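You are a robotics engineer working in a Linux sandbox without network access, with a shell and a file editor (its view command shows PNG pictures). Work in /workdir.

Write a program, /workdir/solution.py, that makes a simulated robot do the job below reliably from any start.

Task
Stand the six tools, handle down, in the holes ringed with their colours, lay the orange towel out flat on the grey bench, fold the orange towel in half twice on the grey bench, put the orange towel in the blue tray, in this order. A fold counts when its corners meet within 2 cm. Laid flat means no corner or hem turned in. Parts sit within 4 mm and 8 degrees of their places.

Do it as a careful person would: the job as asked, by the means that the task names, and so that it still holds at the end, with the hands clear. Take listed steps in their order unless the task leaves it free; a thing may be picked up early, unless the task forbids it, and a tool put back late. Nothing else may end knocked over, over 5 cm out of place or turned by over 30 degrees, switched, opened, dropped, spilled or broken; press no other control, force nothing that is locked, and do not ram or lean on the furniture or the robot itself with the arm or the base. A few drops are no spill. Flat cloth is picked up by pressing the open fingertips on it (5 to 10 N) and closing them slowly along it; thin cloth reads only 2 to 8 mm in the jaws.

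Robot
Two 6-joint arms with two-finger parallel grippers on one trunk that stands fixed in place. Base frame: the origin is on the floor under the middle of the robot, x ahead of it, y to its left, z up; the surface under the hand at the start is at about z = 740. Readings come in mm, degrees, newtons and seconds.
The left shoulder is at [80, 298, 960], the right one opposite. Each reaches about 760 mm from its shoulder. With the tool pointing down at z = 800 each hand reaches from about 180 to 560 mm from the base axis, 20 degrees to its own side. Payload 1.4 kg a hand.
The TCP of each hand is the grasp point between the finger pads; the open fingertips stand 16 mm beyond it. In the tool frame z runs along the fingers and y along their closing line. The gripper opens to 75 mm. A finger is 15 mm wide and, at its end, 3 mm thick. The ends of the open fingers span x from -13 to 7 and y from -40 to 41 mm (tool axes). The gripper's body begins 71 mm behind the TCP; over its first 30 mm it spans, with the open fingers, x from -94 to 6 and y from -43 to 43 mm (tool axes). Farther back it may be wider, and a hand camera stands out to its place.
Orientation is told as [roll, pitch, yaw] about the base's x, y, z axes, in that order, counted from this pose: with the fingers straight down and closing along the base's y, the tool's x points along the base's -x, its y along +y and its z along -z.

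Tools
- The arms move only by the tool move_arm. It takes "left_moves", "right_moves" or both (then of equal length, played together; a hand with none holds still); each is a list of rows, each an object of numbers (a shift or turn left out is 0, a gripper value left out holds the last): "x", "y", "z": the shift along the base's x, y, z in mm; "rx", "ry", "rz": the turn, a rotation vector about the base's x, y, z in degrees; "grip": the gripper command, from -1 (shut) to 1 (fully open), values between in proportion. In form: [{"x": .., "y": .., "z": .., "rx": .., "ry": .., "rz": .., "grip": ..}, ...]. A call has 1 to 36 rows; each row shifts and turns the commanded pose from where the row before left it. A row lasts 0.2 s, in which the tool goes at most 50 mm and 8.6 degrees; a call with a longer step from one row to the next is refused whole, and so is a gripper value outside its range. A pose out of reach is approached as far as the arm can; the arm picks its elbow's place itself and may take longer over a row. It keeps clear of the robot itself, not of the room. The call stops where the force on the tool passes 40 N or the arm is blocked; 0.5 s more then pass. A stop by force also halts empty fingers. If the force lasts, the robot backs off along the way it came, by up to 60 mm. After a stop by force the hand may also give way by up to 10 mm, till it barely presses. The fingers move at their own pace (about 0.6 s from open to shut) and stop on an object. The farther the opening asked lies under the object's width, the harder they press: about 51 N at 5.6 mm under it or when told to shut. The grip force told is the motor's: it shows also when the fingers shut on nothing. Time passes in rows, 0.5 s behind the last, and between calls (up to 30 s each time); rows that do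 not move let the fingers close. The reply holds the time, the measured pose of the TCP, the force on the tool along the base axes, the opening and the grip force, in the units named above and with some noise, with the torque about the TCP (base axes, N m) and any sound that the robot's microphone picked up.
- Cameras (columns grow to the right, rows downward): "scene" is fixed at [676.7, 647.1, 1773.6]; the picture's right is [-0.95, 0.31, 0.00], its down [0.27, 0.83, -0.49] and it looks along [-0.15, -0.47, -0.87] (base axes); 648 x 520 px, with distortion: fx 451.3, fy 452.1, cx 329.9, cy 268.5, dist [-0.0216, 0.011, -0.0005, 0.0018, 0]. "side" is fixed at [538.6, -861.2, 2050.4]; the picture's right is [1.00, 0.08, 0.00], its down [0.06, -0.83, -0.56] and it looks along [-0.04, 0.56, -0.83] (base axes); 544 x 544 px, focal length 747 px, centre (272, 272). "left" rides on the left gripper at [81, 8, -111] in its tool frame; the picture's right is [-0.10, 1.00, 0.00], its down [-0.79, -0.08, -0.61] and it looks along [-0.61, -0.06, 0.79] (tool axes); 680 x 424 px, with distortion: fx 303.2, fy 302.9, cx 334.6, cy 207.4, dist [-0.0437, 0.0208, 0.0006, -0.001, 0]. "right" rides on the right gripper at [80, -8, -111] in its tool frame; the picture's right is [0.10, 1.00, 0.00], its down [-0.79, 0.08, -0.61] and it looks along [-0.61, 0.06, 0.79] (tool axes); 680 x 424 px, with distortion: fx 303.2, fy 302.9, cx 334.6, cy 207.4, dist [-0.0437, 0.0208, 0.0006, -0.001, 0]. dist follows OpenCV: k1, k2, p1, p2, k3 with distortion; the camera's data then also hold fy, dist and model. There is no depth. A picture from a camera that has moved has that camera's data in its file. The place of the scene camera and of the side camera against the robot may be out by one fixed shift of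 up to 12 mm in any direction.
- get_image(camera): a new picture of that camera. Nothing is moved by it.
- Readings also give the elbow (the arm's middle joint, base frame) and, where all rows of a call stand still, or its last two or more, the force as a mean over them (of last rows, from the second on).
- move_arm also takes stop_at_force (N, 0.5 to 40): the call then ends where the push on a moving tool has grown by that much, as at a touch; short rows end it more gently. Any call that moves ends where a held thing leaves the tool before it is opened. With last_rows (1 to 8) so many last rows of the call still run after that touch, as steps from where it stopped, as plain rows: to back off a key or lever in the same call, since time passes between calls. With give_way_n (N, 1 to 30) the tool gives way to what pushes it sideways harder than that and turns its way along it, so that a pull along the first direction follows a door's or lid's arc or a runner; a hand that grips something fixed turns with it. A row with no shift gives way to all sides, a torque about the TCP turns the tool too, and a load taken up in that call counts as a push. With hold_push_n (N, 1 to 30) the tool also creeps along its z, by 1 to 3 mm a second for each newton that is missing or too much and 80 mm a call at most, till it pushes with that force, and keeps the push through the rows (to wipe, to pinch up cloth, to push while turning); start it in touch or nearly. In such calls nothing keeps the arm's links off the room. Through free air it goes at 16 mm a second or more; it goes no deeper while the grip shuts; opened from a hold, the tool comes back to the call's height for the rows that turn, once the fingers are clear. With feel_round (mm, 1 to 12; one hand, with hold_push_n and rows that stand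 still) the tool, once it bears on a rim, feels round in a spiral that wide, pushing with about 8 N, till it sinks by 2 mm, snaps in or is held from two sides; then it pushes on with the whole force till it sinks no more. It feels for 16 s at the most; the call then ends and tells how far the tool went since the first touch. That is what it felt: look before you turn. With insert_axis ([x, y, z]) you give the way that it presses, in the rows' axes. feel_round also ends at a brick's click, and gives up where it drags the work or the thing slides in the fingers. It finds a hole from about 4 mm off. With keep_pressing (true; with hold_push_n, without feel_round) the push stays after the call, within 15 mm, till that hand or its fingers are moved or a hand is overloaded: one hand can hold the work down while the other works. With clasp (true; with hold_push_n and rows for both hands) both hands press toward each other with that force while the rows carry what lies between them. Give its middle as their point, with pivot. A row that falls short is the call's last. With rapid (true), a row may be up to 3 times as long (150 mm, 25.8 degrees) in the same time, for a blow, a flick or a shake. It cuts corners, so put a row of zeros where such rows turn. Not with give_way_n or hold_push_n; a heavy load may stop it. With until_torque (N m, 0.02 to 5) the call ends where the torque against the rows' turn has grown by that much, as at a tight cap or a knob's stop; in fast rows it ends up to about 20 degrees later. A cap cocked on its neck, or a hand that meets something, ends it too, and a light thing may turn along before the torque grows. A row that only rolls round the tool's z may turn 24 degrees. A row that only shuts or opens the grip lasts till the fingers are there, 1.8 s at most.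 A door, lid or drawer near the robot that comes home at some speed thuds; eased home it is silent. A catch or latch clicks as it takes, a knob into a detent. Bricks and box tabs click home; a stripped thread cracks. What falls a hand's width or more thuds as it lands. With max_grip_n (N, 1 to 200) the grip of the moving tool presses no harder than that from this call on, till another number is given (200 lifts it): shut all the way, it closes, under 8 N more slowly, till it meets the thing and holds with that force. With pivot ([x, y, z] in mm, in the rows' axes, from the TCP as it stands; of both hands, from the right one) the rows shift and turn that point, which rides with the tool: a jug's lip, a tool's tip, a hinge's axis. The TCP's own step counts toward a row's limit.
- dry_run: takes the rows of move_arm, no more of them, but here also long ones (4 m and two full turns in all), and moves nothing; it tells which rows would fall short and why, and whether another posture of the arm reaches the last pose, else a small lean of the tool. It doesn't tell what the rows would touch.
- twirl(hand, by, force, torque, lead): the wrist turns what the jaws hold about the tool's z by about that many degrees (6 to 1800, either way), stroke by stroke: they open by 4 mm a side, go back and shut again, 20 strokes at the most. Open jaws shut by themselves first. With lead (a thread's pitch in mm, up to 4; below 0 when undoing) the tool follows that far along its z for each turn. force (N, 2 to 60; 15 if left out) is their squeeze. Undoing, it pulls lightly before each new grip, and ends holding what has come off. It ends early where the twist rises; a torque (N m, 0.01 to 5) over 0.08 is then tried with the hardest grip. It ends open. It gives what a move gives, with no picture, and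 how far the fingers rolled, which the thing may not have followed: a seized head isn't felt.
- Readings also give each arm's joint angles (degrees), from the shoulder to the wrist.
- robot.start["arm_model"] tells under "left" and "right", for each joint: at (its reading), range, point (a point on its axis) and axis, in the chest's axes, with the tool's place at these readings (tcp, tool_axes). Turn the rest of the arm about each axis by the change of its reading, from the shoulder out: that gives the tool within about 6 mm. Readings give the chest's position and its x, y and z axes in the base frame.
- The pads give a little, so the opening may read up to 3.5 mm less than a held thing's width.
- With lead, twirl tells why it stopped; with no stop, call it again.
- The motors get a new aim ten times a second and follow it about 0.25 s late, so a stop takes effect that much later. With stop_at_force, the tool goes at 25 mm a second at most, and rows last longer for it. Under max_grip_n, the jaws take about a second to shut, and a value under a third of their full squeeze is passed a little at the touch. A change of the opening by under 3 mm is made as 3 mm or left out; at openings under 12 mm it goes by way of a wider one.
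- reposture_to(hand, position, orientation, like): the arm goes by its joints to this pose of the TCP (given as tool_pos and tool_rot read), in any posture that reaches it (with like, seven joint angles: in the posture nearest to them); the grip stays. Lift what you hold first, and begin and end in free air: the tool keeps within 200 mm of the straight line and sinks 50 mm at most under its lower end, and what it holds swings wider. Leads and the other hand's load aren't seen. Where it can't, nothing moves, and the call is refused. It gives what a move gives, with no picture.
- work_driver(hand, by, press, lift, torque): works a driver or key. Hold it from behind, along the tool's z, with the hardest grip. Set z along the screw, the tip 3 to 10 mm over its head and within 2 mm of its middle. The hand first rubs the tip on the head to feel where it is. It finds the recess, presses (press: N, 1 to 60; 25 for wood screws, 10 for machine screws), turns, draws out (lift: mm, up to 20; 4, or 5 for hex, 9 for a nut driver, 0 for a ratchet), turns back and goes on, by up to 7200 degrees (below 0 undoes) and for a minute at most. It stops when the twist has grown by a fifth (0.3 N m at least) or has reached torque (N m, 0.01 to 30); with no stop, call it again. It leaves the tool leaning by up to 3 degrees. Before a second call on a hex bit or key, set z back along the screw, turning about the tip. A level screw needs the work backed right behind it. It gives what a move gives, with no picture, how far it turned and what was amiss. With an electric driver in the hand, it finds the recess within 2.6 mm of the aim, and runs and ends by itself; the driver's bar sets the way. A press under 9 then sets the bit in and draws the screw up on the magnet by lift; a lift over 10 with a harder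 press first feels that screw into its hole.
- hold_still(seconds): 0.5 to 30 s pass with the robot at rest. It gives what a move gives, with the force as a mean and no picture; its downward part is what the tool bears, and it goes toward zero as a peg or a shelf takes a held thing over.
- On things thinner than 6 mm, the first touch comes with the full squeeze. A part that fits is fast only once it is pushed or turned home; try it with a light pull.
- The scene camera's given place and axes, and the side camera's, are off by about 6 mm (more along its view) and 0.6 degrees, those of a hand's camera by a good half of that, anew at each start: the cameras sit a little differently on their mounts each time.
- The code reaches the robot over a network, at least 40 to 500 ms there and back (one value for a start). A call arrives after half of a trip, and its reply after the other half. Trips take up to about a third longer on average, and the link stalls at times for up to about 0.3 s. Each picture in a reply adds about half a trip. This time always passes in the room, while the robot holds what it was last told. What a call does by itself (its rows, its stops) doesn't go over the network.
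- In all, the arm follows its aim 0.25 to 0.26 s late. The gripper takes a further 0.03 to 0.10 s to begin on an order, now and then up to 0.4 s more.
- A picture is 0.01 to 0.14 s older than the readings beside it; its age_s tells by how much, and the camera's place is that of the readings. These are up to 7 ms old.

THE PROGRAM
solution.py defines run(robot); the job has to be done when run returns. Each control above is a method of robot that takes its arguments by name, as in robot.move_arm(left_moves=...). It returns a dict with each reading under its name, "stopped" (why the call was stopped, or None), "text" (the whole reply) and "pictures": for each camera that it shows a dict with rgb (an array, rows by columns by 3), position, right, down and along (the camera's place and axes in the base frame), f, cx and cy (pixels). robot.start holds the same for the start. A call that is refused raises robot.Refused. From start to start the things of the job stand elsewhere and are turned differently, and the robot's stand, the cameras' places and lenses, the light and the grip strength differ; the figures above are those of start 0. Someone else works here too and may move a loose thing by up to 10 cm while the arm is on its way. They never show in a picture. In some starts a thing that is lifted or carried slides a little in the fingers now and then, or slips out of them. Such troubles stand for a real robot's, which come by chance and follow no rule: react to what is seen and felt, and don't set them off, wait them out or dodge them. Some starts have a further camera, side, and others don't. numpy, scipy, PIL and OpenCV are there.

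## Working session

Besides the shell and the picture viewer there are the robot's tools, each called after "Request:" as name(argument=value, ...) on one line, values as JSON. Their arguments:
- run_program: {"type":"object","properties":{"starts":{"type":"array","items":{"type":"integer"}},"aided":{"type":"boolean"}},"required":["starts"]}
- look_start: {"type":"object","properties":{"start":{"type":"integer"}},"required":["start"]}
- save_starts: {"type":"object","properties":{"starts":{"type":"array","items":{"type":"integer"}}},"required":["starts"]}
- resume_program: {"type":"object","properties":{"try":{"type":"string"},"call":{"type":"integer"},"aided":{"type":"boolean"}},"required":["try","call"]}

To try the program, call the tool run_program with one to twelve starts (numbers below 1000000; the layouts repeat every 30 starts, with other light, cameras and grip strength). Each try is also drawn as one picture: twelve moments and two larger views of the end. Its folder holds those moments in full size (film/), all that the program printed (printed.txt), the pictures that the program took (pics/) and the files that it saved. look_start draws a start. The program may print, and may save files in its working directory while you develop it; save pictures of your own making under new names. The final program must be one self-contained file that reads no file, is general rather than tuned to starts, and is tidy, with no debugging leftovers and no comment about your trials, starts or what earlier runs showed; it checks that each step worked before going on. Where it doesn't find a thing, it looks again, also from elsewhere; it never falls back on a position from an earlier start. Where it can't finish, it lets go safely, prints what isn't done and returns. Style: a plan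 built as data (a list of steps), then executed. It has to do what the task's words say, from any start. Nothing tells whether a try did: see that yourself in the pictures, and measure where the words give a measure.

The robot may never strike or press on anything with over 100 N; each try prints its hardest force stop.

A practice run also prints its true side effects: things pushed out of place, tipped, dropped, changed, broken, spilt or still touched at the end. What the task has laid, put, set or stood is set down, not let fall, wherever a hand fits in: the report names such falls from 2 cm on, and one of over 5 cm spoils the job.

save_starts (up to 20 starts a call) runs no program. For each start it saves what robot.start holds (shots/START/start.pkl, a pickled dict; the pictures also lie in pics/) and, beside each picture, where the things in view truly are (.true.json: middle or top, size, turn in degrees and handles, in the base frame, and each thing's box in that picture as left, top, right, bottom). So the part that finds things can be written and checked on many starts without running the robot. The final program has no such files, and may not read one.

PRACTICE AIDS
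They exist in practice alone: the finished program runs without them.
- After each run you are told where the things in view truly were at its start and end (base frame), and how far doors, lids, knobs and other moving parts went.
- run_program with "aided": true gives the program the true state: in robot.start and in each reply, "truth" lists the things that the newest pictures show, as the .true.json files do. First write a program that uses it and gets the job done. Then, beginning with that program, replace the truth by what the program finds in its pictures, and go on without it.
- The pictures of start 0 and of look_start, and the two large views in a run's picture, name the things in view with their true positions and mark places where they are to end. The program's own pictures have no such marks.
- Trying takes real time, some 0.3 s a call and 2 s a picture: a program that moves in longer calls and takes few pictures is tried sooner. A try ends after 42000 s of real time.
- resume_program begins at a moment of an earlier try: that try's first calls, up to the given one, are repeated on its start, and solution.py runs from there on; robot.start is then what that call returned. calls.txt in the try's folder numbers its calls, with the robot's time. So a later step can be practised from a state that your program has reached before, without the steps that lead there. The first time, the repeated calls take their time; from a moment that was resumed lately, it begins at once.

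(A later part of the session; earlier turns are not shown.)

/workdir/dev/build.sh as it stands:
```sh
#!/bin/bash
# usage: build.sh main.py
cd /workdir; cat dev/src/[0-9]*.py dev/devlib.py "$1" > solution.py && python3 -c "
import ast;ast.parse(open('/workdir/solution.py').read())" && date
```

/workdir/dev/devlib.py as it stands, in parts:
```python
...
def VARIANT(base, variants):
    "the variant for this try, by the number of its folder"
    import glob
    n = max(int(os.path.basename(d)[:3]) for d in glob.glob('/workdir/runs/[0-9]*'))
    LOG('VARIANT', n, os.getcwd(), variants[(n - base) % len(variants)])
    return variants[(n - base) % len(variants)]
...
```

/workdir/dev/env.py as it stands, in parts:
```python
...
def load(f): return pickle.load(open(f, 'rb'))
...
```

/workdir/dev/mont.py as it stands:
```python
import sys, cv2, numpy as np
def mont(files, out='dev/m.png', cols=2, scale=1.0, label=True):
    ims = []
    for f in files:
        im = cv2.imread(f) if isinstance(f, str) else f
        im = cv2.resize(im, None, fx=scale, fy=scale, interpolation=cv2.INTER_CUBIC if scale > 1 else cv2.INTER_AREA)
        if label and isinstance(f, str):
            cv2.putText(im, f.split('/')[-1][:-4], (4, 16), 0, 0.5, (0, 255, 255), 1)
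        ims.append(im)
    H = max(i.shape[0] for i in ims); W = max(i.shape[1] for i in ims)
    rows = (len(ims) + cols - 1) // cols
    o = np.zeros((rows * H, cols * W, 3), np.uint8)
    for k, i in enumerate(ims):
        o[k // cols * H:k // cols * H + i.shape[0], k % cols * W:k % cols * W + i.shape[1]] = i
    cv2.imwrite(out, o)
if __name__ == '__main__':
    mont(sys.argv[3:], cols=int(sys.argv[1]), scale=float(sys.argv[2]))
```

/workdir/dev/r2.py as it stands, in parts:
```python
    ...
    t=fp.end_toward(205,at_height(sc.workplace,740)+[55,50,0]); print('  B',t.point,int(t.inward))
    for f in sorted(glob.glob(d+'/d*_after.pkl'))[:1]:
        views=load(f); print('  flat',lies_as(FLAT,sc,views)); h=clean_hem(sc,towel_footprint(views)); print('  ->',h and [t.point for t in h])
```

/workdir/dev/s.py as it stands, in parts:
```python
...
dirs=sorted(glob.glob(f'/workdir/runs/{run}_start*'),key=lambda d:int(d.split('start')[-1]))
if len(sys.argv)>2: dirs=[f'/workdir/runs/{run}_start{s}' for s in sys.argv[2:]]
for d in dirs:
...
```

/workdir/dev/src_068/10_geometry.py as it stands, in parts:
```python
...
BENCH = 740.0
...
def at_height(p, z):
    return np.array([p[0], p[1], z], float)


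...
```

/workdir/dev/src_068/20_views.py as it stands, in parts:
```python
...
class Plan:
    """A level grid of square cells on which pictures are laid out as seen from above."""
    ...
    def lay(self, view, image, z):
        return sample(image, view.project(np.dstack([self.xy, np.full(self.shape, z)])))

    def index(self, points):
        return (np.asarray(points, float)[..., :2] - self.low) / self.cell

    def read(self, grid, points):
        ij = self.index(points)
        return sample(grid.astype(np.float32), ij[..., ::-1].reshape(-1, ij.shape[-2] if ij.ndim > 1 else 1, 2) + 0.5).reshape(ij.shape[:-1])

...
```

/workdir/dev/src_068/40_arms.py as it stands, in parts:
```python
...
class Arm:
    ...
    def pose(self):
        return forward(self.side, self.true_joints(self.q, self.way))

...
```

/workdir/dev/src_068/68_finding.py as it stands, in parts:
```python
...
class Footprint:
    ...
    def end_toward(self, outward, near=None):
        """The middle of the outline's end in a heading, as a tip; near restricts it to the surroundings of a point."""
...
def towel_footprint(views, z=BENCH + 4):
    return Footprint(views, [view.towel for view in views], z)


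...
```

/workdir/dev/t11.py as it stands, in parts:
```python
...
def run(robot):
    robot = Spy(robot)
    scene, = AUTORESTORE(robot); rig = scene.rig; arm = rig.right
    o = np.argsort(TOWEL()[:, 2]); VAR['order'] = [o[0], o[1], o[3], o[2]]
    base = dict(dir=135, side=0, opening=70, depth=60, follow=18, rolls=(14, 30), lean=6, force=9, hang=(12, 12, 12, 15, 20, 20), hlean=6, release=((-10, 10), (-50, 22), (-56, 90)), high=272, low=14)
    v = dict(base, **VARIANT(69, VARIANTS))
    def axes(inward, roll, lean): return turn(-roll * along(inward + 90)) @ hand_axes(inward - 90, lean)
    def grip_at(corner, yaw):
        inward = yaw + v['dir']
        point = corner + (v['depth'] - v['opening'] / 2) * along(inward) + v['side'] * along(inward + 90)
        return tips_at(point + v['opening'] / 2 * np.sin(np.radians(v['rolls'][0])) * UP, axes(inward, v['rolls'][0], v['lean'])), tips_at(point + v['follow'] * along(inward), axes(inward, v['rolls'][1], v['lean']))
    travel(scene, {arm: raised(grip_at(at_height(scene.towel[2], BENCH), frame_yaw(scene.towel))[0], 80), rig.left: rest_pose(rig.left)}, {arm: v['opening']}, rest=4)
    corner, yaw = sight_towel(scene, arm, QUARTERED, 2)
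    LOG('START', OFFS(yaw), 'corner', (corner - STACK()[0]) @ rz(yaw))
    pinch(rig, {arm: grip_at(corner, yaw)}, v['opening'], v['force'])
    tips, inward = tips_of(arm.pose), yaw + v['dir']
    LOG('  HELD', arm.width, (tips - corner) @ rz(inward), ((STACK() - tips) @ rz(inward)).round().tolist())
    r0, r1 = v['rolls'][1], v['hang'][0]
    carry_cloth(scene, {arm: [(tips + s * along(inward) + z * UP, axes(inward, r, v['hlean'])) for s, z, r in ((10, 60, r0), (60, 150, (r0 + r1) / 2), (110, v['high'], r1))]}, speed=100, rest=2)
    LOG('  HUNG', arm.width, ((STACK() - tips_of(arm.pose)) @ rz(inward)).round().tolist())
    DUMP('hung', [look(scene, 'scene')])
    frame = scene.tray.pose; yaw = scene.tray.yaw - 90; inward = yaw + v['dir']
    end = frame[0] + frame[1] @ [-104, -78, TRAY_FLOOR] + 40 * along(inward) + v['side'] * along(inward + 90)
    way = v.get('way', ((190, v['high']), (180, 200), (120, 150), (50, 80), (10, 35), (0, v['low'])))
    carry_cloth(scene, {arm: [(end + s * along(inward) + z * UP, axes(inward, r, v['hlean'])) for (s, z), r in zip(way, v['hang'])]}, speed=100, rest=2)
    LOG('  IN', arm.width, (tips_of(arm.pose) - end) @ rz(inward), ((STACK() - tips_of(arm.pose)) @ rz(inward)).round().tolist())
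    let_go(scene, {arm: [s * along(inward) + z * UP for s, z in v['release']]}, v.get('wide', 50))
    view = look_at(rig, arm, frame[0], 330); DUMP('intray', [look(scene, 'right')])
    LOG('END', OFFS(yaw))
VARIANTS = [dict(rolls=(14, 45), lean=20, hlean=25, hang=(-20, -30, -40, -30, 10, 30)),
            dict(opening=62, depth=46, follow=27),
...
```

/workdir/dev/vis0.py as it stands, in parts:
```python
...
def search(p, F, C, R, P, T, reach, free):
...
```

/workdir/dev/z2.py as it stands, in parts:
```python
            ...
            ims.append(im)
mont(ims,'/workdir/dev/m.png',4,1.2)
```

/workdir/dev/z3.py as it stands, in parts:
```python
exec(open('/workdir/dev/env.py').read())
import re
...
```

Request:
resume_program(try="068_start109", call=202, aided=true)

```text
start 109: the program ran to its end; ended at 407 s after 15 calls; force stops 0; side effects: towel tray was pushed out of place; picture: runs/070_start109/film.png
truly, at the start (base frame, mm): tool stand middle [649.0, 257.0, 772.0], turned -83.0 degrees; red mop brush middle [366.0, 222.0, 770.0], turned 7.0 degrees; blue ball stylus middle [408.0, 230.0, 770.0], turned 7.0 degrees; yellow sponge stick middle [451.0, 234.0, 770.0], turned 7.0 degrees; green rubber shaper middle [493.0, 243.0, 770.0], turned 7.0 degrees; purple liner brush middle [536.0, 245.0, 770.0], turned 7.0 degrees; black hole punch middle [579.0, 251.0, 770.0], turned 7.0 degrees; orange towel middle [509.0, -27.0, 762.0], its own corners [[435.0, 19.0, 743.0], [503.0, -89.0, 745.0], [628.0, -125.0, 747.0], [494.0, 34.0, 764.0]], 30% lying open; grey bench top [530.0, -35.0, 740.0], turned -90.0 degrees; blue tray top [410.0, -327.0, 744.0], turned -75.0 degrees; blue tray middle [410.0, -327.0, 755.0],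 turned -75.0 degrees; tool board middle [514.0, 240.0, 754.0], turned -83.0 degrees
truly, at the end (base frame, mm): tool stand middle [649.0, 257.0, 772.0], turned -83.0 degrees; red mop brush middle [366.0, 223.0, 770.0], turned 7.0 degrees; blue ball stylus middle [408.0, 230.0, 770.0], turned 7.0 degrees; yellow sponge stick middle [451.0, 235.0, 770.0], turned 7.0 degrees; green rubber shaper middle [493.0, 244.0, 770.0], turned 7.0 degrees; purple liner brush middle [536.0, 246.0, 770.0], turned 7.0 degrees; black hole punch middle [579.0, 251.0, 770.0], turned 7.0 degrees; orange towel middle [408.0, -370.0, 761.0], its own corners [[337.0, -453.0, 752.0], [340.0, -459.0, 759.0], [338.0, -445.0, 764.0], [338.0, -441.0, 747.0]], 24% lying open; grey bench top [530.0, -35.0, 740.0], turned -90.0 degrees; blue tray top [416.0, -394.0, 744.0], turned -87.0 degrees; blue tray middle [416.0, -394.0, 755.0], turned -87.0 degrees; tool board middle [514.0, 240.0, 754.0], turned -83.0 degrees
```

```bash
cd /workdir; grep -hE "VARIANT|HELD|HUNG| IN |END" runs/07*/log.txt | cut -c1-200
```

```text
 372.2 #202 VARIANT 70 /workdir/runs/070_start109 {'opening': 62, 'depth': 46, 'follow': 27}
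 386.6 #209   HELD 8.0 [35.7  2.6  0.4] [[5.0, -9.0, 10.0], [3.0, -17.0, 12.0], [-3.0, -17.0, 31.0], [-4.0, -23.0, 29.0]]
 391.5 #210   HUNG 7.8 [[8.0, -1.0, -0.0], [7.0, -9.0, 4.0], [6.0, -7.0, 23.0], [4.0, -13.0, 21.0]]
 399.7 #212   IN 7.6 [ 5.8 -2.4 15.6] [[32.0, 11.0, 3.0], [31.0, 3.0, 5.0], [27.0, 2.0, 24.0], [25.0, -4.0, 21.0]]
 406.5 #217 END [[12,-1],[18,2],[4,0]] z [ 7 12 19 24] max 18
```

```bash
cd /workdir; python3 - <<'EOF'
s=open('dev/t11.py').read()
s=s[:s.index('VARIANTS = ')]+'''VARIANTS = [dict(opening=62, depth=42, follow=34),
            dict(opening=70, depth=50, follow=34, rolls=(14, 38), lean=10, hang=(0, -10, -10, 0, 20, 28)),
            dict(opening=62, depth=46, follow=27, release=((0, 4), (0, 30), (0, 90)), low=20),
            ]
'''
open('dev/t11.py','w').write(s.replace('VARIANT(69','VARIANT(71'))
EOF
dev/build.sh dev/t11.py
```

```text
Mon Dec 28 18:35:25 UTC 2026
```

Request:
resume_program(try="068_start109", call=202, aided=true)

```text
start 109: the program ran to its end; ended at 408 s after 16 calls; force stops 0; side effects: towel tray was pushed out of place; picture: runs/071_start109/film.png
truly, at the start (base frame, mm): tool stand middle [649.0, 257.0, 772.0], turned -83.0 degrees; red mop brush middle [366.0, 222.0, 770.0], turned 7.0 degrees; blue ball stylus middle [408.0, 230.0, 770.0], turned 7.0 degrees; yellow sponge stick middle [451.0, 234.0, 770.0], turned 7.0 degrees; green rubber shaper middle [493.0, 243.0, 770.0], turned 7.0 degrees; purple liner brush middle [536.0, 245.0, 770.0], turned 7.0 degrees; black hole punch middle [579.0, 251.0, 770.0], turned 7.0 degrees; orange towel middle [509.0, -27.0, 762.0], its own corners [[435.0, 19.0, 743.0], [503.0, -89.0, 745.0], [628.0, -125.0, 747.0], [494.0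, 34.0, 764.0]], 30% lying open; grey bench top [530.0, -35.0, 740.0], turned -90.0 degrees; blue tray top [410.0, -327.0, 744.0], turned -75.0 degrees; blue tray middle [410.0, -327.0, 755.0], turned -75.0 degrees; tool board middle [514.0, 240.0, 754.0], turned -83.0 degrees
truly, at the end (base frame, mm): tool stand middle [649.0, 257.0, 772.0], turned -83.0 degrees; red mop brush middle [366.0, 223.0, 770.0], turned 7.0 degrees; blue ball stylus middle [408.0, 230.0, 770.0], turned 7.0 degrees; yellow sponge stick middle [451.0, 235.0, 770.0], turned 7.0 degrees; green rubber shaper middle [493.0, 244.0, 770.0], turned 7.0 degrees; purple liner brush middle [536.0, 246.0, 770.0], turned 7.0 degrees; black hole punch middle [579.0, 251.0, 770.0], turned 7.0 degrees; orange towel middle [422.0, -351.0, 758.0], its own corners [[330.0, -459.0, 747.0], [336.0, -460.0, 759.0], [331.0, -444.0, 764.0], [396.0, -170.0, 755.0]], 33% lying open; grey bench top [530.0, -35.0, 740.0], turned -90.0 degrees; blue tray top [416.0, -394.0, 744.0], turned -87.0 degrees; blue tray middle [416.0, -394.0, 755.0], turned -87.0 degrees; tool board middle [514.0, 240.0, 754.0], turned -83.0 degrees
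```

Request:
resume_program(try="068_start109", call=202, aided=true)

```text
start 109: the program ran to its end; ended at 408 s after 16 calls; force stops 0; side effects: towel tray was pushed out of place; picture: runs/072_start109/film.png
truly, at the start (base frame, mm): tool stand middle [649.0, 257.0, 772.0], turned -83.0 degrees; red mop brush middle [366.0, 222.0, 770.0], turned 7.0 degrees; blue ball stylus middle [408.0, 230.0, 770.0], turned 7.0 degrees; yellow sponge stick middle [451.0, 234.0, 770.0], turned 7.0 degrees; green rubber shaper middle [493.0, 243.0, 770.0], turned 7.0 degrees; purple liner brush middle [536.0, 245.0, 770.0], turned 7.0 degrees; black hole punch middle [579.0, 251.0, 770.0], turned 7.0 degrees; orange towel middle [509.0, -27.0, 762.0], its own corners [[435.0, 19.0, 743.0], [503.0, -89.0, 745.0], [628.0, -125.0, 747.0], [494.0, 34.0, 764.0]], 30% lying open; grey bench top [530.0, -35.0, 740.0], turned -90.0 degrees; blue tray top [410.0, -327.0, 744.0], turned -75.0 degrees; blue tray middle [410.0, -327.0, 755.0], turned -75.0 degrees; tool board middle [514.0, 240.0, 754.0], turned -83.0 degrees
truly, at the end (base frame, mm): tool stand middle [649.0, 257.0, 772.0], turned -83.0 degrees; red mop brush middle [366.0, 223.0, 770.0], turned 7.0 degrees; blue ball stylus middle [408.0, 230.0, 770.0], turned 7.0 degrees; yellow sponge stick middle [451.0, 235.0, 770.0], turned 7.0 degrees; green rubber shaper middle [493.0, 244.0, 770.0], turned 7.0 degrees; purple liner brush middle [536.0, 246.0, 770.0], turned 7.0 degrees; black hole punch middle [579.0, 251.0, 770.0], turned 7.0 degrees; orange towel middle [404.0, -374.0, 759.0], its own corners [[339.0, -458.0, 752.0], [341.0, -467.0, 759.0], [338.0, -458.0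, 765.0], [337.0, -444.0, 747.0]], 25% lying open; grey bench top [530.0, -35.0, 740.0], turned -90.0 degrees; blue tray top [416.0, -394.0, 744.0], turned -87.0 degrees; blue tray middle [416.0, -394.0, 755.0], turned -87.0 degrees; tool board middle [514.0, 240.0, 754.0], turned -83.0 degrees
```

Request:
resume_program(try="068_start109", call=202, aided=true)

```text
start 109: the program ran to its end; ended at 406 s after 15 calls; force stops 0; side effects: towel tray was pushed out of place; picture: runs/073_start109/film.png
truly, at the start (base frame, mm): tool stand middle [649.0, 257.0, 772.0], turned -83.0 degrees; red mop brush middle [366.0, 222.0, 770.0], turned 7.0 degrees; blue ball stylus middle [408.0, 230.0, 770.0], turned 7.0 degrees; yellow sponge stick middle [451.0, 234.0, 770.0], turned 7.0 degrees; green rubber shaper middle [493.0, 243.0, 770.0], turned 7.0 degrees; purple liner brush middle [536.0, 245.0, 770.0], turned 7.0 degrees; black hole punch middle [579.0, 251.0, 770.0], turned 7.0 degrees; orange towel middle [509.0, -27.0, 762.0], its own corners [[435.0, 19.0, 743.0], [503.0, -89.0, 745.0], [628.0, -125.0, 747.0], [494.0, 34.0, 764.0]], 30% lying open; grey bench top [530.0, -35.0, 740.0], turned -90.0 degrees; blue tray top [410.0, -327.0, 744.0], turned -75.0 degrees; blue tray middle [410.0, -327.0, 755.0], turned -75.0 degrees; tool board middle [514.0, 240.0, 754.0], turned -83.0 degrees
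truly, at the end (base frame, mm): tool stand middle [649.0, 257.0, 772.0], turned -83.0 degrees; red mop brush middle [366.0, 223.0, 770.0], turned 7.0 degrees; blue ball stylus middle [408.0, 230.0, 770.0], turned 7.0 degrees; yellow sponge stick middle [451.0, 235.0, 770.0], turned 7.0 degrees; green rubber shaper middle [493.0, 244.0, 770.0], turned 7.0 degrees; purple liner brush middle [536.0, 246.0, 770.0], turned 7.0 degrees; black hole punch middle [579.0, 251.0, 770.0], turned 7.0 degrees; orange towel middle [405.0, -374.0, 760.0], its own corners [[331.0, -462.0, 751.0], [334.0, -465.0, 760.0], [334.0, -453.0, 764.0], [332.0, -446.0, 747.0]], 25% lying open; grey bench top [530.0, -35.0, 740.0], turned -90.0 degrees; blue tray top [416.0, -394.0, 744.0], turned -87.0 degrees; blue tray middle [416.0, -394.0, 755.0], turned -87.0 degrees; tool board middle [514.0, 240.0, 754.0], turned -83.0 degrees
```

```bash
cd /workdir; grep -hE "VARIANT|HELD|HUNG| IN |END" runs/07[1-9]*/log.txt | cut -c1-200
```

```text
 372.2 #202 VARIANT 71 /workdir/runs/071_start109 {'opening': 62, 'depth': 42, 'follow': 34}
 386.7 #209   HELD 7.8 [36.5  1.8  0.6] [[4.0, -9.0, 8.0], [2.0, -18.0, 10.0], [-2.0, -17.0, 26.0], [-4.0, -24.0, 23.0]]
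 391.6 #210   HUNG 6.7 [[-74.0, 105.0, -229.0], [8.0, -10.0, 3.0], [7.0, -6.0, 19.0], [5.0, -13.0, 17.0]]
 400.8 #213   IN 6.7 [ 6.  -2.1 16.3] [[254.0, 152.0, -5.0], [32.0, 2.0, 5.0], [29.0, 1.0, 20.0], [27.0, -3.0, 18.0]]
 407.6 #218 END [[288,-71],[289,-65],[273,-70]] z [15  7 19 24] max 296
 372.2 #202 VARIANT 72 /workdir/runs/072_start109 {'opening': 70, 'depth': 50, 'follow': 34, 'rolls': (14, 38), 'lean': 10, 'hang': (0, -10, -10, 0, 20, 28)}
 386.7 #209   HELD 8.2 [39.4  3.2 -0.8] [[4.0, -11.0, 9.0], [2.0, -20.0, 13.0], [-8.0, -17.0, 32.0], [-7.0, -28.0, 28.0]]
 391.6 #210   HUNG 7.6 [[7.0, -4.0, 0.0], [8.0, -12.0, 5.0], [12.0, -6.0, 25.0], [8.0, -18.0, 23.0]]
 401.0 #213   IN 7.4 [ 4.  -0.8 15.1] [[32.0, 7.0, 4.0], [31.0, -2.0, 6.0], [25.0, -3.0, 26.0], [24.0, -11.0, 21.0]]
 407.8 #218 END [[14,2],[23,4],[14,1]] z [ 7 12 19 25] max 23
 372.2 #202 VARIANT 73 /workdir/runs/073_start109 {'opening': 62, 'depth': 46, 'follow': 27, 'release': ((0, 4), (0, 30), (0, 90)), 'low': 20}
 386.7 #209   HELD 7.8 [36.1  3.   0.4] [[5.0, -10.0, 10.0], [3.0, -18.0, 12.0], [-2.0, -19.0, 31.0], [-4.0, -24.0, 28.0]]
 391.6 #210   HUNG 7.6 [[7.0, -2.0, -1.0], [7.0, -10.0, 4.0], [6.0, -8.0, 23.0], [4.0, -13.0, 21.0]]
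 399.6 #212   IN 7.6 [ 3.6 -0.4 19.9] [[32.0, 10.0, 2.0], [30.0, 1.0, 5.0], [27.0, 1.0, 24.0], [26.0, -6.0, 21.0]]
 405.9 #217 END [[16,-1],[19,2],[7,2]] z [ 7 11 20 24] max 19
```

```bash
cd /workdir; cat > dev/s2.py <<'EOF'
import sys,re,glob,numpy as np,json
np.set_printoptions(precision=0,suppress=True,linewidth=200)
num=lambda s:np.array([float(x) for x in re.findall(r'-?\d+\.?\d*',s)])
I=lambda a:str(np.round(a).astype(int).tolist()).replace(' ','')
for which in (1,2):
  print('FOLD',which)
  for run in sys.argv[1:]:
   for d in sorted(glob.glob(f'/workdir/runs/{run}_start*'),key=lambda d:int(d.split('start')[-1])):
    step=None; var=''
    for l in open(d+'/log.txt'):
        m=re.match(r'\s*([\d.]+) #(\d+)\s+(\S+)(.*)',l)
        if not m: continue
        t,n,key,rest=m.groups()
        if key=='STEP': step=1 if rest.endswith('in half') else 2 if rest.endswith('again') else None; got={}
        if key=='FOLDVAR': var=rest
        if step!=which: continue
        if key in('held','down'): h,c=rest.split('|'); got[key]=num(h),np.array(json.loads(c))
        if key in('DONE','NOT') and 'down' in got:
            C=np.array(json.loads(rest.split('| ')[-1])); h=got['held'][0]; v,D=got['down']
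            tl=np.append(v[0:2]+v[2:4],0); tr=np.append(v[6:8]+v[8:10],0)
            s='%s %s %s held L%s %.1f R%s %.1f miss L%s R%s gap %d>%d'%(d.split('/')[-1].replace('_start',':'),var,key[0],I(h[:2]),h[3],I(h[4:6]),h[7],I(v[2:4]),I(v[8:10]),v[12],v[13])
            if which==1: s+=' | down A%s B%s | end A%s B%s'%(I(D[1]-[*D[0,:2],740]),I(D[3]-[*D[2,:2],740]),I(C[1]-[*C[0,:2],740]),I(C[3]-[*C[2,:2],740]))
            else: s+=' | down B2%s B1%s | end A2%s B2%s B1%s'%(I(D[3]-[*D[0,:2],740]),I(D[2]-[*D[0,:2],740]),I(C[1,:2]-C[0,:2]),I(C[3]-[*C[0,:2],740]),I(C[2]-[*C[0,:2],740]))
            print(s)
EOF
python3 dev/s2.py 068
```

```text
FOLD 1
068:90  D held L[21,-24] 5.4 R[22,24] 4.5 miss L[1,-2] R[2,-1] gap 238>250 | down A[-40,4,22] B[-34,27,52] | end A[0,4,14] B[2,11,10]
068:92  D held L[24,-25] 3.5 R[19,24] 4.4 miss L[1,-1] R[1,0] gap 234>241 | down A[-38,-2,39] B[-31,44,50] | end A[-2,10,6] B[12,19,4]
068:95  D held L[22,-23] 4.3 R[20,26] 4.5 miss L[0,-1] R[4,-1] gap 233>246 | down A[-44,7,17] B[-36,15,20] | end A[-16,8,24] B[9,16,20]
068:96  D held L[24,-23] 4.2 R[20,26] 3.6 miss L[0,-1] R[2,1] gap 237>244 | down A[-37,-1,40] B[-32,46,49] | end A[0,13,6] B[17,24,3]
068:97  D held L[22,-24] 5.5 R[21,23] 4.1 miss L[1,-3] R[1,1] gap 239>248 | down A[-40,10,25] B[-36,32,34] | end A[1,14,14] B[16,21,7]
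068:99  D held L[18,-26] 3.9 R[22,19] 4.7 miss L[1,-1] R[2,1] gap 245>252 | down A[-39,7,23] B[-35,31,55] | end A[0,9,14] B[14,20,3]
068:100  D held L[23,-23] 3.7 R[17,24] 4.1 miss L[0,-2] R[-1,0] gap 233>242 | down A[-35,1,38] B[-25,33,43] | end A[-2,12,9] B[11,14,5]
068:104  N held L[23,-19] 4.3 R[23,23] 3.2 miss L[0,-2] R[1,1] gap 246>255 | down A[-36,8,45] B[-34,31,42] | end A[-2,14,5] B[8,20,9]
068:105  N held L[21,-22] 4.2 R[25,22] 4.8 miss L[1,-1] R[-2,1] gap 240>254 | down A[-38,7,20] B[-32,18,47] | end A[-2,6,13] B[4,13,10]
068:107  D held L[22,-24] 6.1 R[23,22] 3.6 miss L[1,0] R[1,0] gap 243>248 | down A[-41,5,29] B[-36,24,36] | end A[-2,7,8] B[0,12,11]
068:109  D held L[20,-22] 6.8 R[25,20] 3.4 miss L[0,-2] R[0,1] gap 233>249 | down A[-40,6,26] B[-37,31,49] | end A[-1,10,12] B[2,13,10]
FOLD 2
068:90  D held L[34,-27] 7.7 R[28,25] 8.6 miss L[-1,-1] R[1,2] gap 148>156 | down B2[-20,11,49] B1[-24,14,39] | end A2[5,0] B2[8,-1,16] B1[-13,-5,21]
068:92  D held L[34,-26] 7.5 R[28,22] 4.4 miss L[-1,-1] R[1,1] gap 135>143 | down B2[-17,7,49] B1[-19,16,41] | end A2[11,2] B2[16,-2,18] B1[5,13,24]
068:96  D held L[32,-23] 8.0 R[26,22] 5.4 miss L[-1,-2] R[0,1] gap 152>160 | down B2[-15,9,31] B1[-13,20,37] | end A2[15,-2] B2[-4,5,21] B1[2,20,25]
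068:97  D held L[32,-25] 8.7 R[32,24] 4.1 miss L[-2,-1] R[1,2] gap 137>145 | down B2[-16,2,45] B1[-20,11,32] | end A2[14,0] B2[14,-3,18] B1[-5,15,28]
068:99  D held L[28,-23] 8.2 R[27,20] 3.9 miss L[1,-2] R[1,0] gap 147>155 | down B2[-16,2,52] B1[-22,10,34] | end A2[8,-1] B2[22,1,17] B1[5,14,25]
068:100  D held L[35,-25] 8.9 R[30,24] 7.6 miss L[-1,-1] R[2,1] gap 138>146 | down B2[-25,13,37] B1[-23,15,30] | end A2[11,2] B2[5,4,24] B1[-3,10,24]
068:107  D held L[33,-24] 8.6 R[34,27] 6.5 miss L[0,-1] R[0,1] gap 134>142 | down B2[-21,12,41] B1[-26,11,23] | end A2[6,1] B2[30,0,10] B1[-11,7,22]
068:109  D held L[32,-25] 11.8 R[32,24] 7.4 miss L[0,-1] R[2,1] gap 141>149 | down B2[-16,4,46] B1[-19,6,41] | end A2[10,0] B2[14,-1,16] B1[-1,3,22]
```

```bash
cd /workdir; cat > dev/q.py <<'EOF'
exec(open('/workdir/dev/env.py').read())
# usage: q.py run kind cols [starts]: rectified crops about the towel, left half from the left camera, right half from the right, for the 'after' dump following a step
import glob,re
run,kind,cols=sys.argv[1:4]
dirs=sorted(glob.glob(f'/workdir/runs/{run}_start*'),key=lambda d:int(d.split('start')[-1]))
if len(sys.argv)>4: dirs=[f'/workdir/runs/{run}_start{s}' for s in sys.argv[4:]]
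ims=[]
for d in dirs:
    fs=sorted(glob.glob(d+'/d*_after.pkl'))
    ls=[l for l in open(d+'/log.txt') if re.search(r'#\d+ (NOT )?DONE',l)]
    for f,l in zip(fs,ls):
        if not l.split(' open')[0].endswith(kind): continue
        vs=load(f); fp=towel_footprint(vs); c=fp.cells.mean(0); h=np.array([115,135] if kind=='again' else [130,175] if kind=='half' else [225,175])
        plan=Plan(c-h,c+h,0.6)
        for v in vs[:2]:
            im=plan.lay(v,v.rgb[...,::-1].copy(),BENCH+(20 if kind=='again' else 8))
            m=plan.lay(v,v.towel.astype(np.float32),BENCH+10)>0.5
            if m.any(): im=np.clip(im*(210/np.percentile(im[m][:,2],80)),0,255).astype(np.uint8)
            im=np.ascontiguousarray(im[::-1,::-1])
            cv2.putText(im,'%s %s %s'%(d.split('start')[-1],v.name[0],'NOT' if 'NOT' in l else ''),(5,22),0,0.8,(0,255,255),2)
            ims.append(im)
mont(ims,'/workdir/dev/m.png',int(cols),float(os.environ.get('SCALE',1)))
EOF
python3 dev/q.py 068 again 4
```

```text
(no output)
```

View /workdir/dev/m.png

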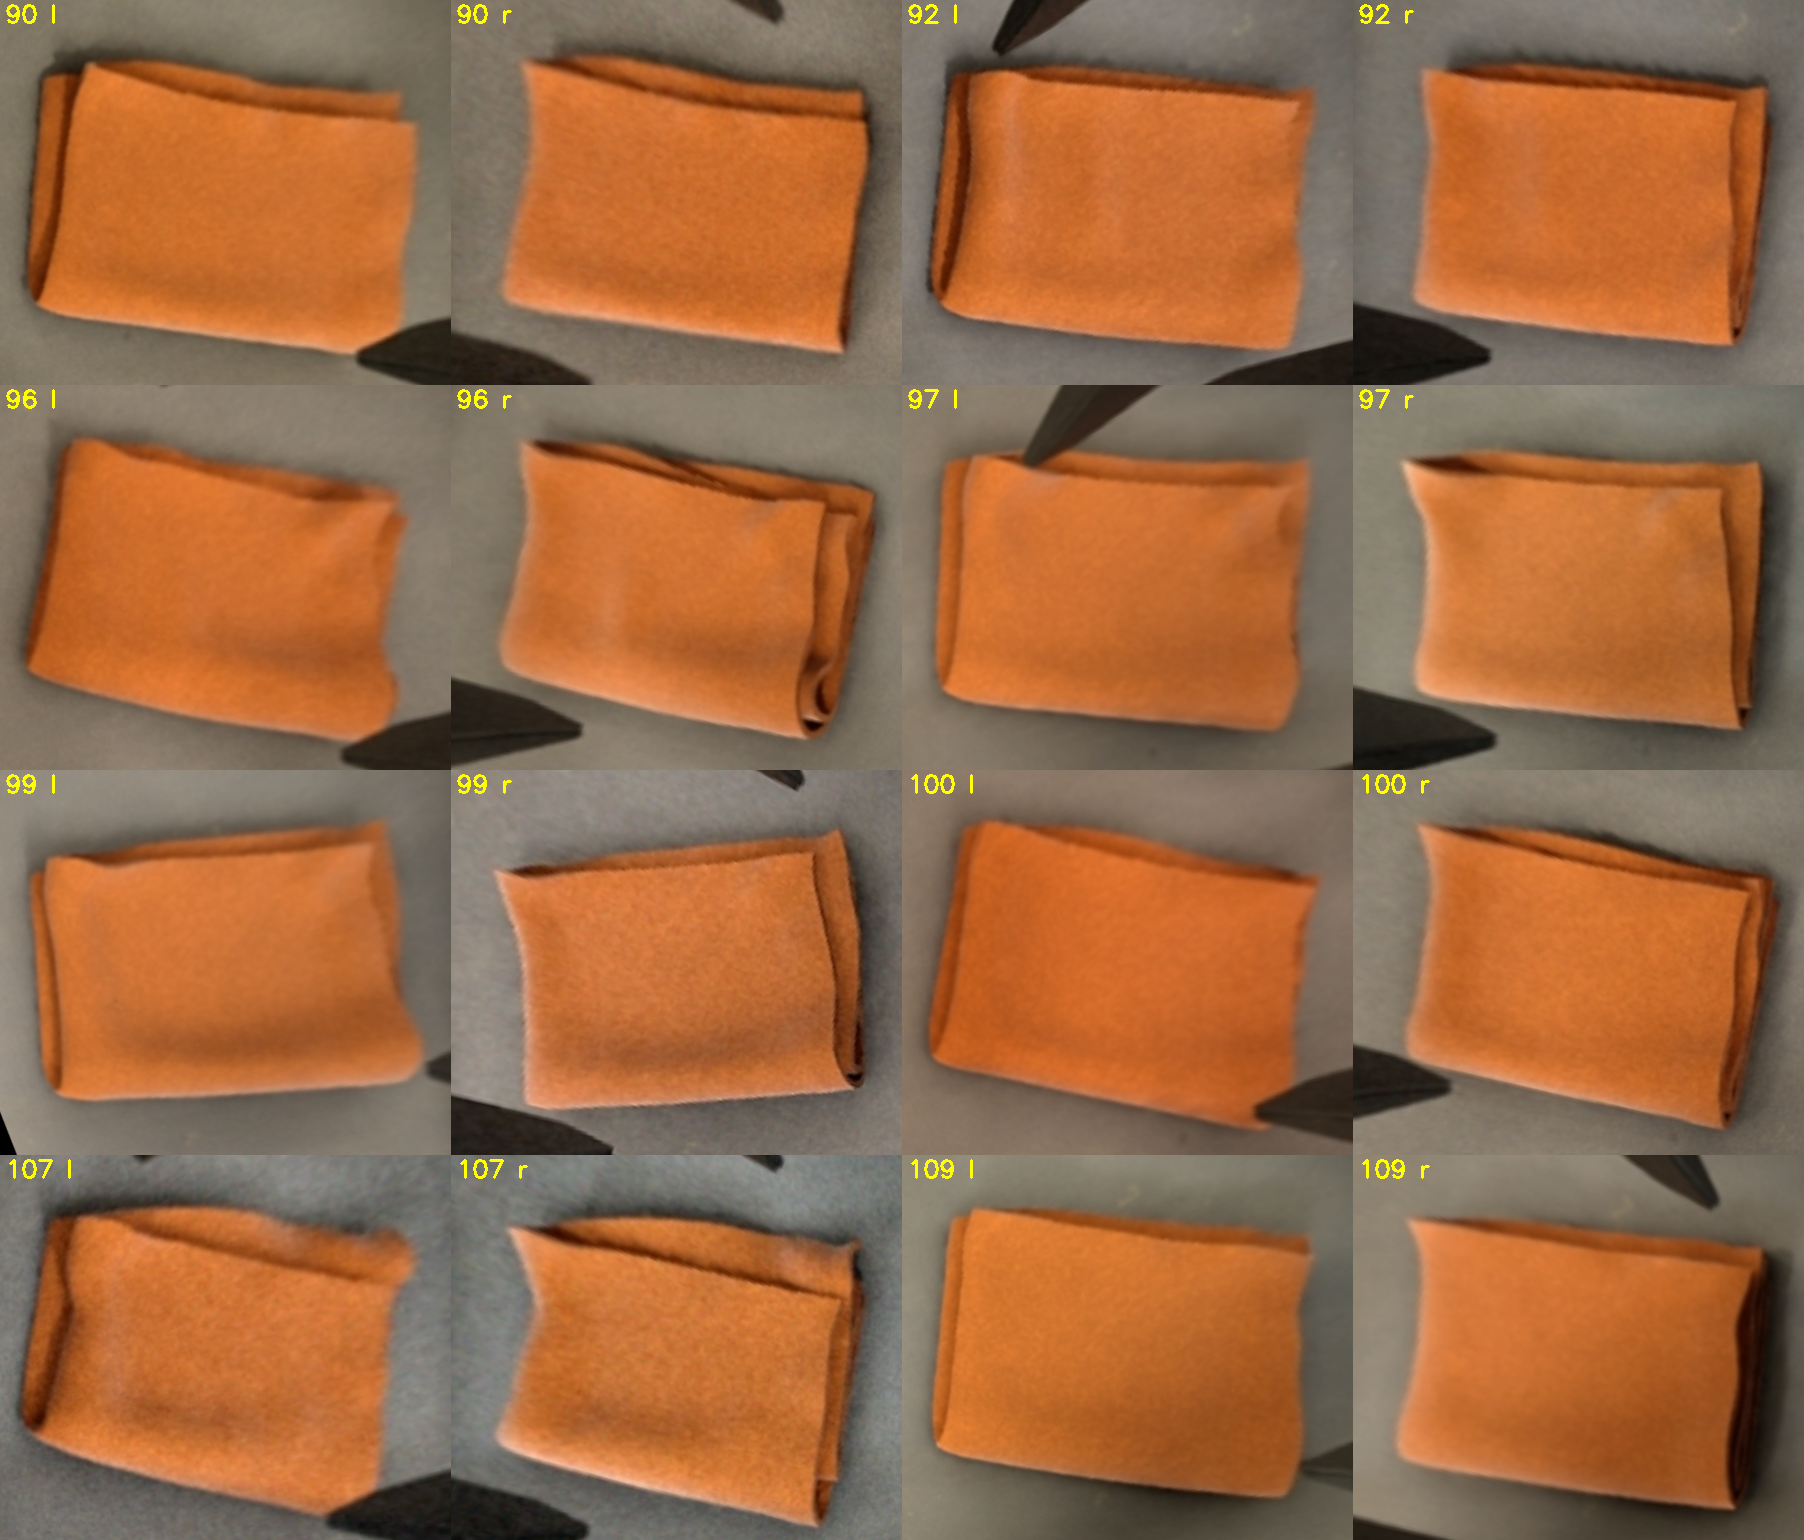

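```bash
cd /workdir; cat > /tmp/h.py <<'EOF'
exec(open('/workdir/dev/env.py').read())
ims=[]
for s in (90,92,96,97,99,100,107,109):
    fs=sorted(glob.glob(f'/workdir/runs/068_start{s}/d*.pkl'))
    k=[i for i,f in enumerate(fs) if 'lifted' in f][0]
    v,=load(fs[k-1]); fp=towel_footprint([v],BENCH+20); c=fp.end_toward(-45).point[:2]
    plan=Plan(c-[90,30],c+[30,90],0.3)
    im=plan.lay(v,v.rgb[...,::-1].copy(),BENCH+20)
    m=plan.lay(v,v.towel.astype(np.float32),BENCH+20)>0.5
    im=np.clip(im*(210/np.percentile(im[m][:,2],80)),0,255).astype(np.uint8)
    im=np.ascontiguousarray(im[::-1,::-1]); cv2.putText(im,str(s),(5,22),0,0.8,(0,255,255),2); ims.append(im)
    print(s,v.pose[0]-at_height(c,BENCH))
mont(ims,'/workdir/dev/m.png',4,1)
EOF
python3 /tmp/h.py; for s in 90 92 96 97 99 100 107 109; do grep -B1 "DONE fold the towel in half again" runs/068_start$s/log.txt | head -1 | cut -d'|' -f1; done
```

```text
90 [-51.8 -70.4 200.7]
92 [-54.1 -72.8 206.5]
96 [-71.3 -69.5 210. ]
97 [-57.1 -71.  202.3]
99 [-42.1 -77.9 201.7]
100 [-66.1 -75.3 206.6]
107 [-63.5 -70.3 197.3]
109 [-55.5 -69.9 199. ]
 476.2 #249   slab [[382, 59], [354, -149], [507, -167], [534, 48]] [154. 211. 152. 217.] 0.87 lack [ 7.8  1.6  3.3 10.1] creased 0.0 
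 605.9 #321   slab [[346, 86], [323, -119], [479, -136], [497, 72]] [157. 208. 152. 210.] 0.88 lack [9.  4.4 0.9 5.6] creased 0.0 
 434.2 #204   slab [[391, 131], [351, -68], [500, -98], [532, 105]] [153. 204. 144. 207.] 0.87 lack [10.5  2.7  2.8  1.8] creased 0.0 
 419.7 #212   slab [[345, 81], [324, -123], [482, -133], [489, 76]] [158. 206. 144. 210.] 0.9 lack [3.  1.8 0.4 1.7] creased 0.0 
 415.4 #199   slab [[351, 29], [361, -178], [511, -170], [497, 40]] [150. 208. 147. 211.] 0.85 lack [7.5 4.2 1.3 5.8] creased 0.0 
 387.6 #210   slab [[374, 157], [332, -45], [480, -74], [520, 131]] [151. 207. 149. 210.] 0.88 lack [1.8 1.  2.2 4.9] creased 0.0 
 411.6 #223   slab [[363, 86], [310, -115], [478, -142], [507, 65]] [170. 209. 146. 210.] 0.84 lack [ 8.3  1.4  3.2 15.4] creased 0.0 
 371.7 #202   slab [[360, 33], [320, -173], [480, -188], [504, 20]] [161. 210. 144. 211.] 0.86 lack [3.6 9.8 0.8 4.5] creased 0.0 
```

View /workdir/dev/m.png

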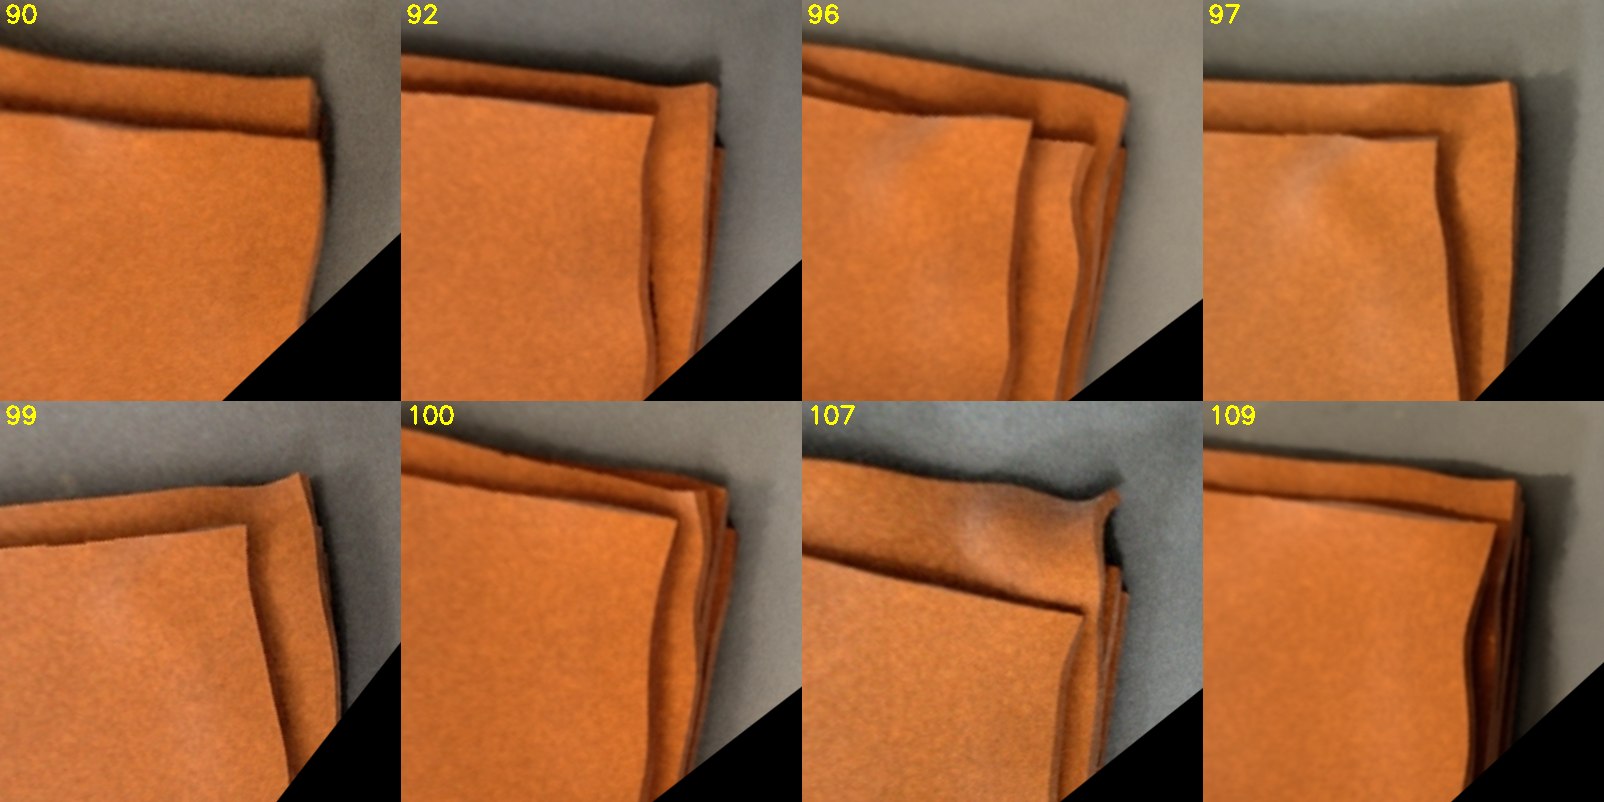

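```bash
cd /workdir; python3 dev/v.py 068 | grep -v "^ *<DONE\|^ *$" | cut -c1-700 | sed 's/<DONE.*//' | grep -v "^ *pinch\|^ *$" | head -60
```

```text
90: tray |0.28 R2:1/f0.19/w3.5 trail405 L0:5/f0.12/w4.5 S470>460 flaps L3:53/f0.28/w4.2 A2(80,81 w291 z16 69%) |0.7 L0:9/f0.24/w4.5 R1:5/f0.11/w4.5 T3(248,371 w241 z7 69%) |0.73 L0:3/f0.24/w7.0 R1:4/f0.07/w4.5 T3(413,375 w295 z8 90%) |0.93 |0.98 
    tray
92: |0.3 R2:18/f0.12/w3.3 trail372 L0:44/f0.35/w7.0 S470>451 flaps R3:14/f0.06/w4.8 A2(325,179 w148 z50 49%) |0.54 pinch/w2.4 trail325 L0:8/f0.13/w4.8 REPLY {'stopped': 'stopped in row 4 (right hand): the held thing left the t !the towel is not in the right hand!
    |0.35 pinch/w8.4 trail212 L0:104/f0.22/w6.4 S285>275 S380>312 trail240 R2:11/f0.14/w4.6 S380>375 S470>427 flaps L3:8/f0.13/w4.2 A2(83,58 w296 z10 71%) |0.71 L0:8/f0.06/w2.9 R1:6/f0.05/w4.6 T3(425,395 w293 z9 96%) |0.97 |0.99 
94: |0.3 R2:10/f0.18/w3.1 trail324 L0:39/f0.16/w6.7 S380>373 S470>437 flaps L3:13/f0.23/w7.0 A2(104,113 w203 z7 51%) |0.53 pinch/w9.0 trail209 L0:55/f0.22/w4.9 S285>277 S380>337 trail285 R2:90/f0.80/w6.5 S380>360 trail251 L0:48/f0.30/w6.1 S380>339 !the towel does not hang out!
    |0.25 pinch/w3.2 trail213 L2:45/f0.34/w8.8 S285>273 S380>314 trail222 R1:81/f0.26/w4.1 S285>269 S380>302 trail211 L2:42/f0.80/w7.6 S285>277 S380>317 !the towel does not hang out!
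    |0.25 !it does not come to lie flat! <NOT #258 t600 0.25 810.0 [194.  98. 182.  96.  22.  86.]>
95: tray |0.28 R2:13/f0.10/w3.2 trail404 L0:13/f0.09/w0.7 !the towel is not in the left hand!
    REPLY {'stopped': 'stopped in row 5 (left hand): the held thing left the to !put down an arm does not get through!
    |0.56 pinch/w4.3 trail251 L2:23/f0.07/w3.6 S285>272 S380>366 S470>432 flaps R3:4/f0.07/w3.8 A2(45,47 w297 z3 76%) |0.76 L1:8/f0.11/w4.0 R0:9/f0.05/w4.1 T3(411,376 w296 z3 93%) |0.96 |1.0 
    <NOT #235 t441 0.5 764.0 [290. 281.  19.  17. 305. 296.]>
    |0.5 pinch/w7.4 trail175 L1:146/f0.10/w4.3 S285>261 trail229 R0:12/f0.08/w0.0 !the towel is not in the right hand!
    |0.24 !it does not come to lie flat! <NOT #300 t570 0.24 801.0 [ 45. 106. 184.  74. 146. 168.]>
96: |0.3 R2:3/f0.09/w3.1 trail340 L0:69/f0.25/w7.7 S380>374 S470>441 flaps L3:6/f0.14/w3.7 A2(67,59 w296 z16 74%) |0.74 L0:1/f0.03/w4.1 R1:1/f0.13/w4.4 T3(384,352 w288 z7 85%) |0.87 |0.98 
97: tray |0.3 R2:9/f0.12/w3.5 trail375 L0:51/f0.17/w4.1 S470>455 flaps L3:8/f0.16/w4.9 A2(82,57 w298 z9 76%) |0.76 L0:7/f0.05/w4.1 R1:5/f0.09/w4.1 T3(415,410 w294 z8 95%) |0.96 
    tray
99: tray |0.3 R2:11/f0.12/w3.5 trail409 L0:7/f0.18/w3.9 S470>459 flaps L3:13/f0.17/w4.7 A2(55,47 w292 z14 77%) |0.77 L0:3/f0.10/w3.5 R1:10/f0.15/w4.7 T3(408,429 w294 z7 97%) 
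    tray
100: tray |0.3 R2:12/f0.10/w3.3 trail337 L0:87/f0.14/w7.2 S380>376 S470>445 flaps L3:12/f0.14/w5.0 A2(48,43 w296 z11 73%) |0.74 L0:7/f0.05/w3.3 R1:8/f0.08/w3.6 T3(413,338 w291 z11 91%) |0.92 
    tray
104: |0.3 R2:9/f0.08/w3.6 trail356 L0:54/f0.16/w4.3 S470>455 flaps L3:8/f0.15/w5.0 A2(67,53 w293 z16 79%) |0.79 L0:8/f0.05/w3.2 R1:6/f0.12/w4.3 T3(433,415 w294 z3 97%) |0.98 |0.98 
    |0.53 pinch/w4.7 trail275 L3:8/f0.05/w4.7 S380>376 S470>444 flaps L0:10/f0.11/w4.0 A2(84,110 w294 z3 69%) |0.71 L3:7/f0.07/w3.6 R2:4/f0.10/w3.2 T3(422,428 w295 z7 98%) |1.0 !it does not come to lie flat! <NOT #259 t538 1.0 753.0 [295. 501. 406. 403. 496. 287.]>
105: |0.3 R2:19/f0.13/w4.6 trail317 L0:11/f0.06/w4.2 S380>373 S470>460 flaps L3:16/f0.12/w4.0 A2(71,51 w293 z15 77%) |0.81 L0:11/f0.07/w3.6 R1:16/f0.07/w4.0 T3(376,369 w295 z6 83%) |0.85 |0.97 
    |0.51 pinch/w4.6 trail164 L0:11/f0.30/w0.0 !the towel is not in the left hand!
    |0.19 pinch/w7.8 trail200 L1:32/f0.18/w4.6 S285>274 S380>300 trail338 R3:17/f0.09/w4.0 S380>374 S470>453 flaps L2:34/f0.26/w5.0 A2(203,279 w324 z11 41%) |0.4 !it does not come to lie flat! <NOT #291 t586 0.4 783.0 [207. 285. 244. 324. 347.  97.]>
107: |0.3 R2:9/f0.08/w4.0 trail375 L0:63/f0.38/w6.8 S470>446 flaps L3:2/f0.13/w4.7 A2(74,53 w295 z9 75%) |0.75 L0:6/f0.03/w2.9 R1:2/f0.10/w4.7 T3(416,397 w296 z3 95%) |0.97 |0.99 |1.0 
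    |0.37 pinch/w8.3 trail162 L3:57/f0.16/w6.5 S285>254 trail242 R2:67/f0.28/w4.7 S380>371 S470>439 flaps R2:59/f0.17/w4.3 A2(137,92 w297 z12 67%) |0.67 !it does not come to lie flat! <NOT #333 t639 0.67 781.0 [297. 347. 172. 202. 343. 283.]>
109: tray |0.3 R2:30/f0.17/w3.0 trail384 L0:43/f0.23/w4.9 S470>459 flaps L3:24/f0.08/w3.8 A2(69,38 w291 z14 76%) |0.76 L0:13/f0.07/w4.9 R1:14/f0.11/w4.6 T3(393,380 w295 z16 89%) |0.93 
    tray
```

```bash
cd /workdir; BOX='(170,-300),(760,330)' python3 dev/top.py 068 'over,trail,tips' scene,side 6 0.5 94; ls runs/068_start94 | grep ^d0 | tr '\n' ' '
```

```text
24
d001_over.pkl d002_tip.pkl d003_trail.pkl d004_tip.pkl d005_tips.pkl d006_tip.pkl d007_over.pkl d008_trail.pkl d009_tip.pkl d010_trail.pkl d011_tip.pkl d012_trail.pkl d013_tip.pkl d014_over.pkl d015_trail.pkl d016_tip.pkl d017_trail.pkl d018_tip.pkl d019_trail.pkl d020_tip.pkl d021_over.pkl d022_after.pkl 
```

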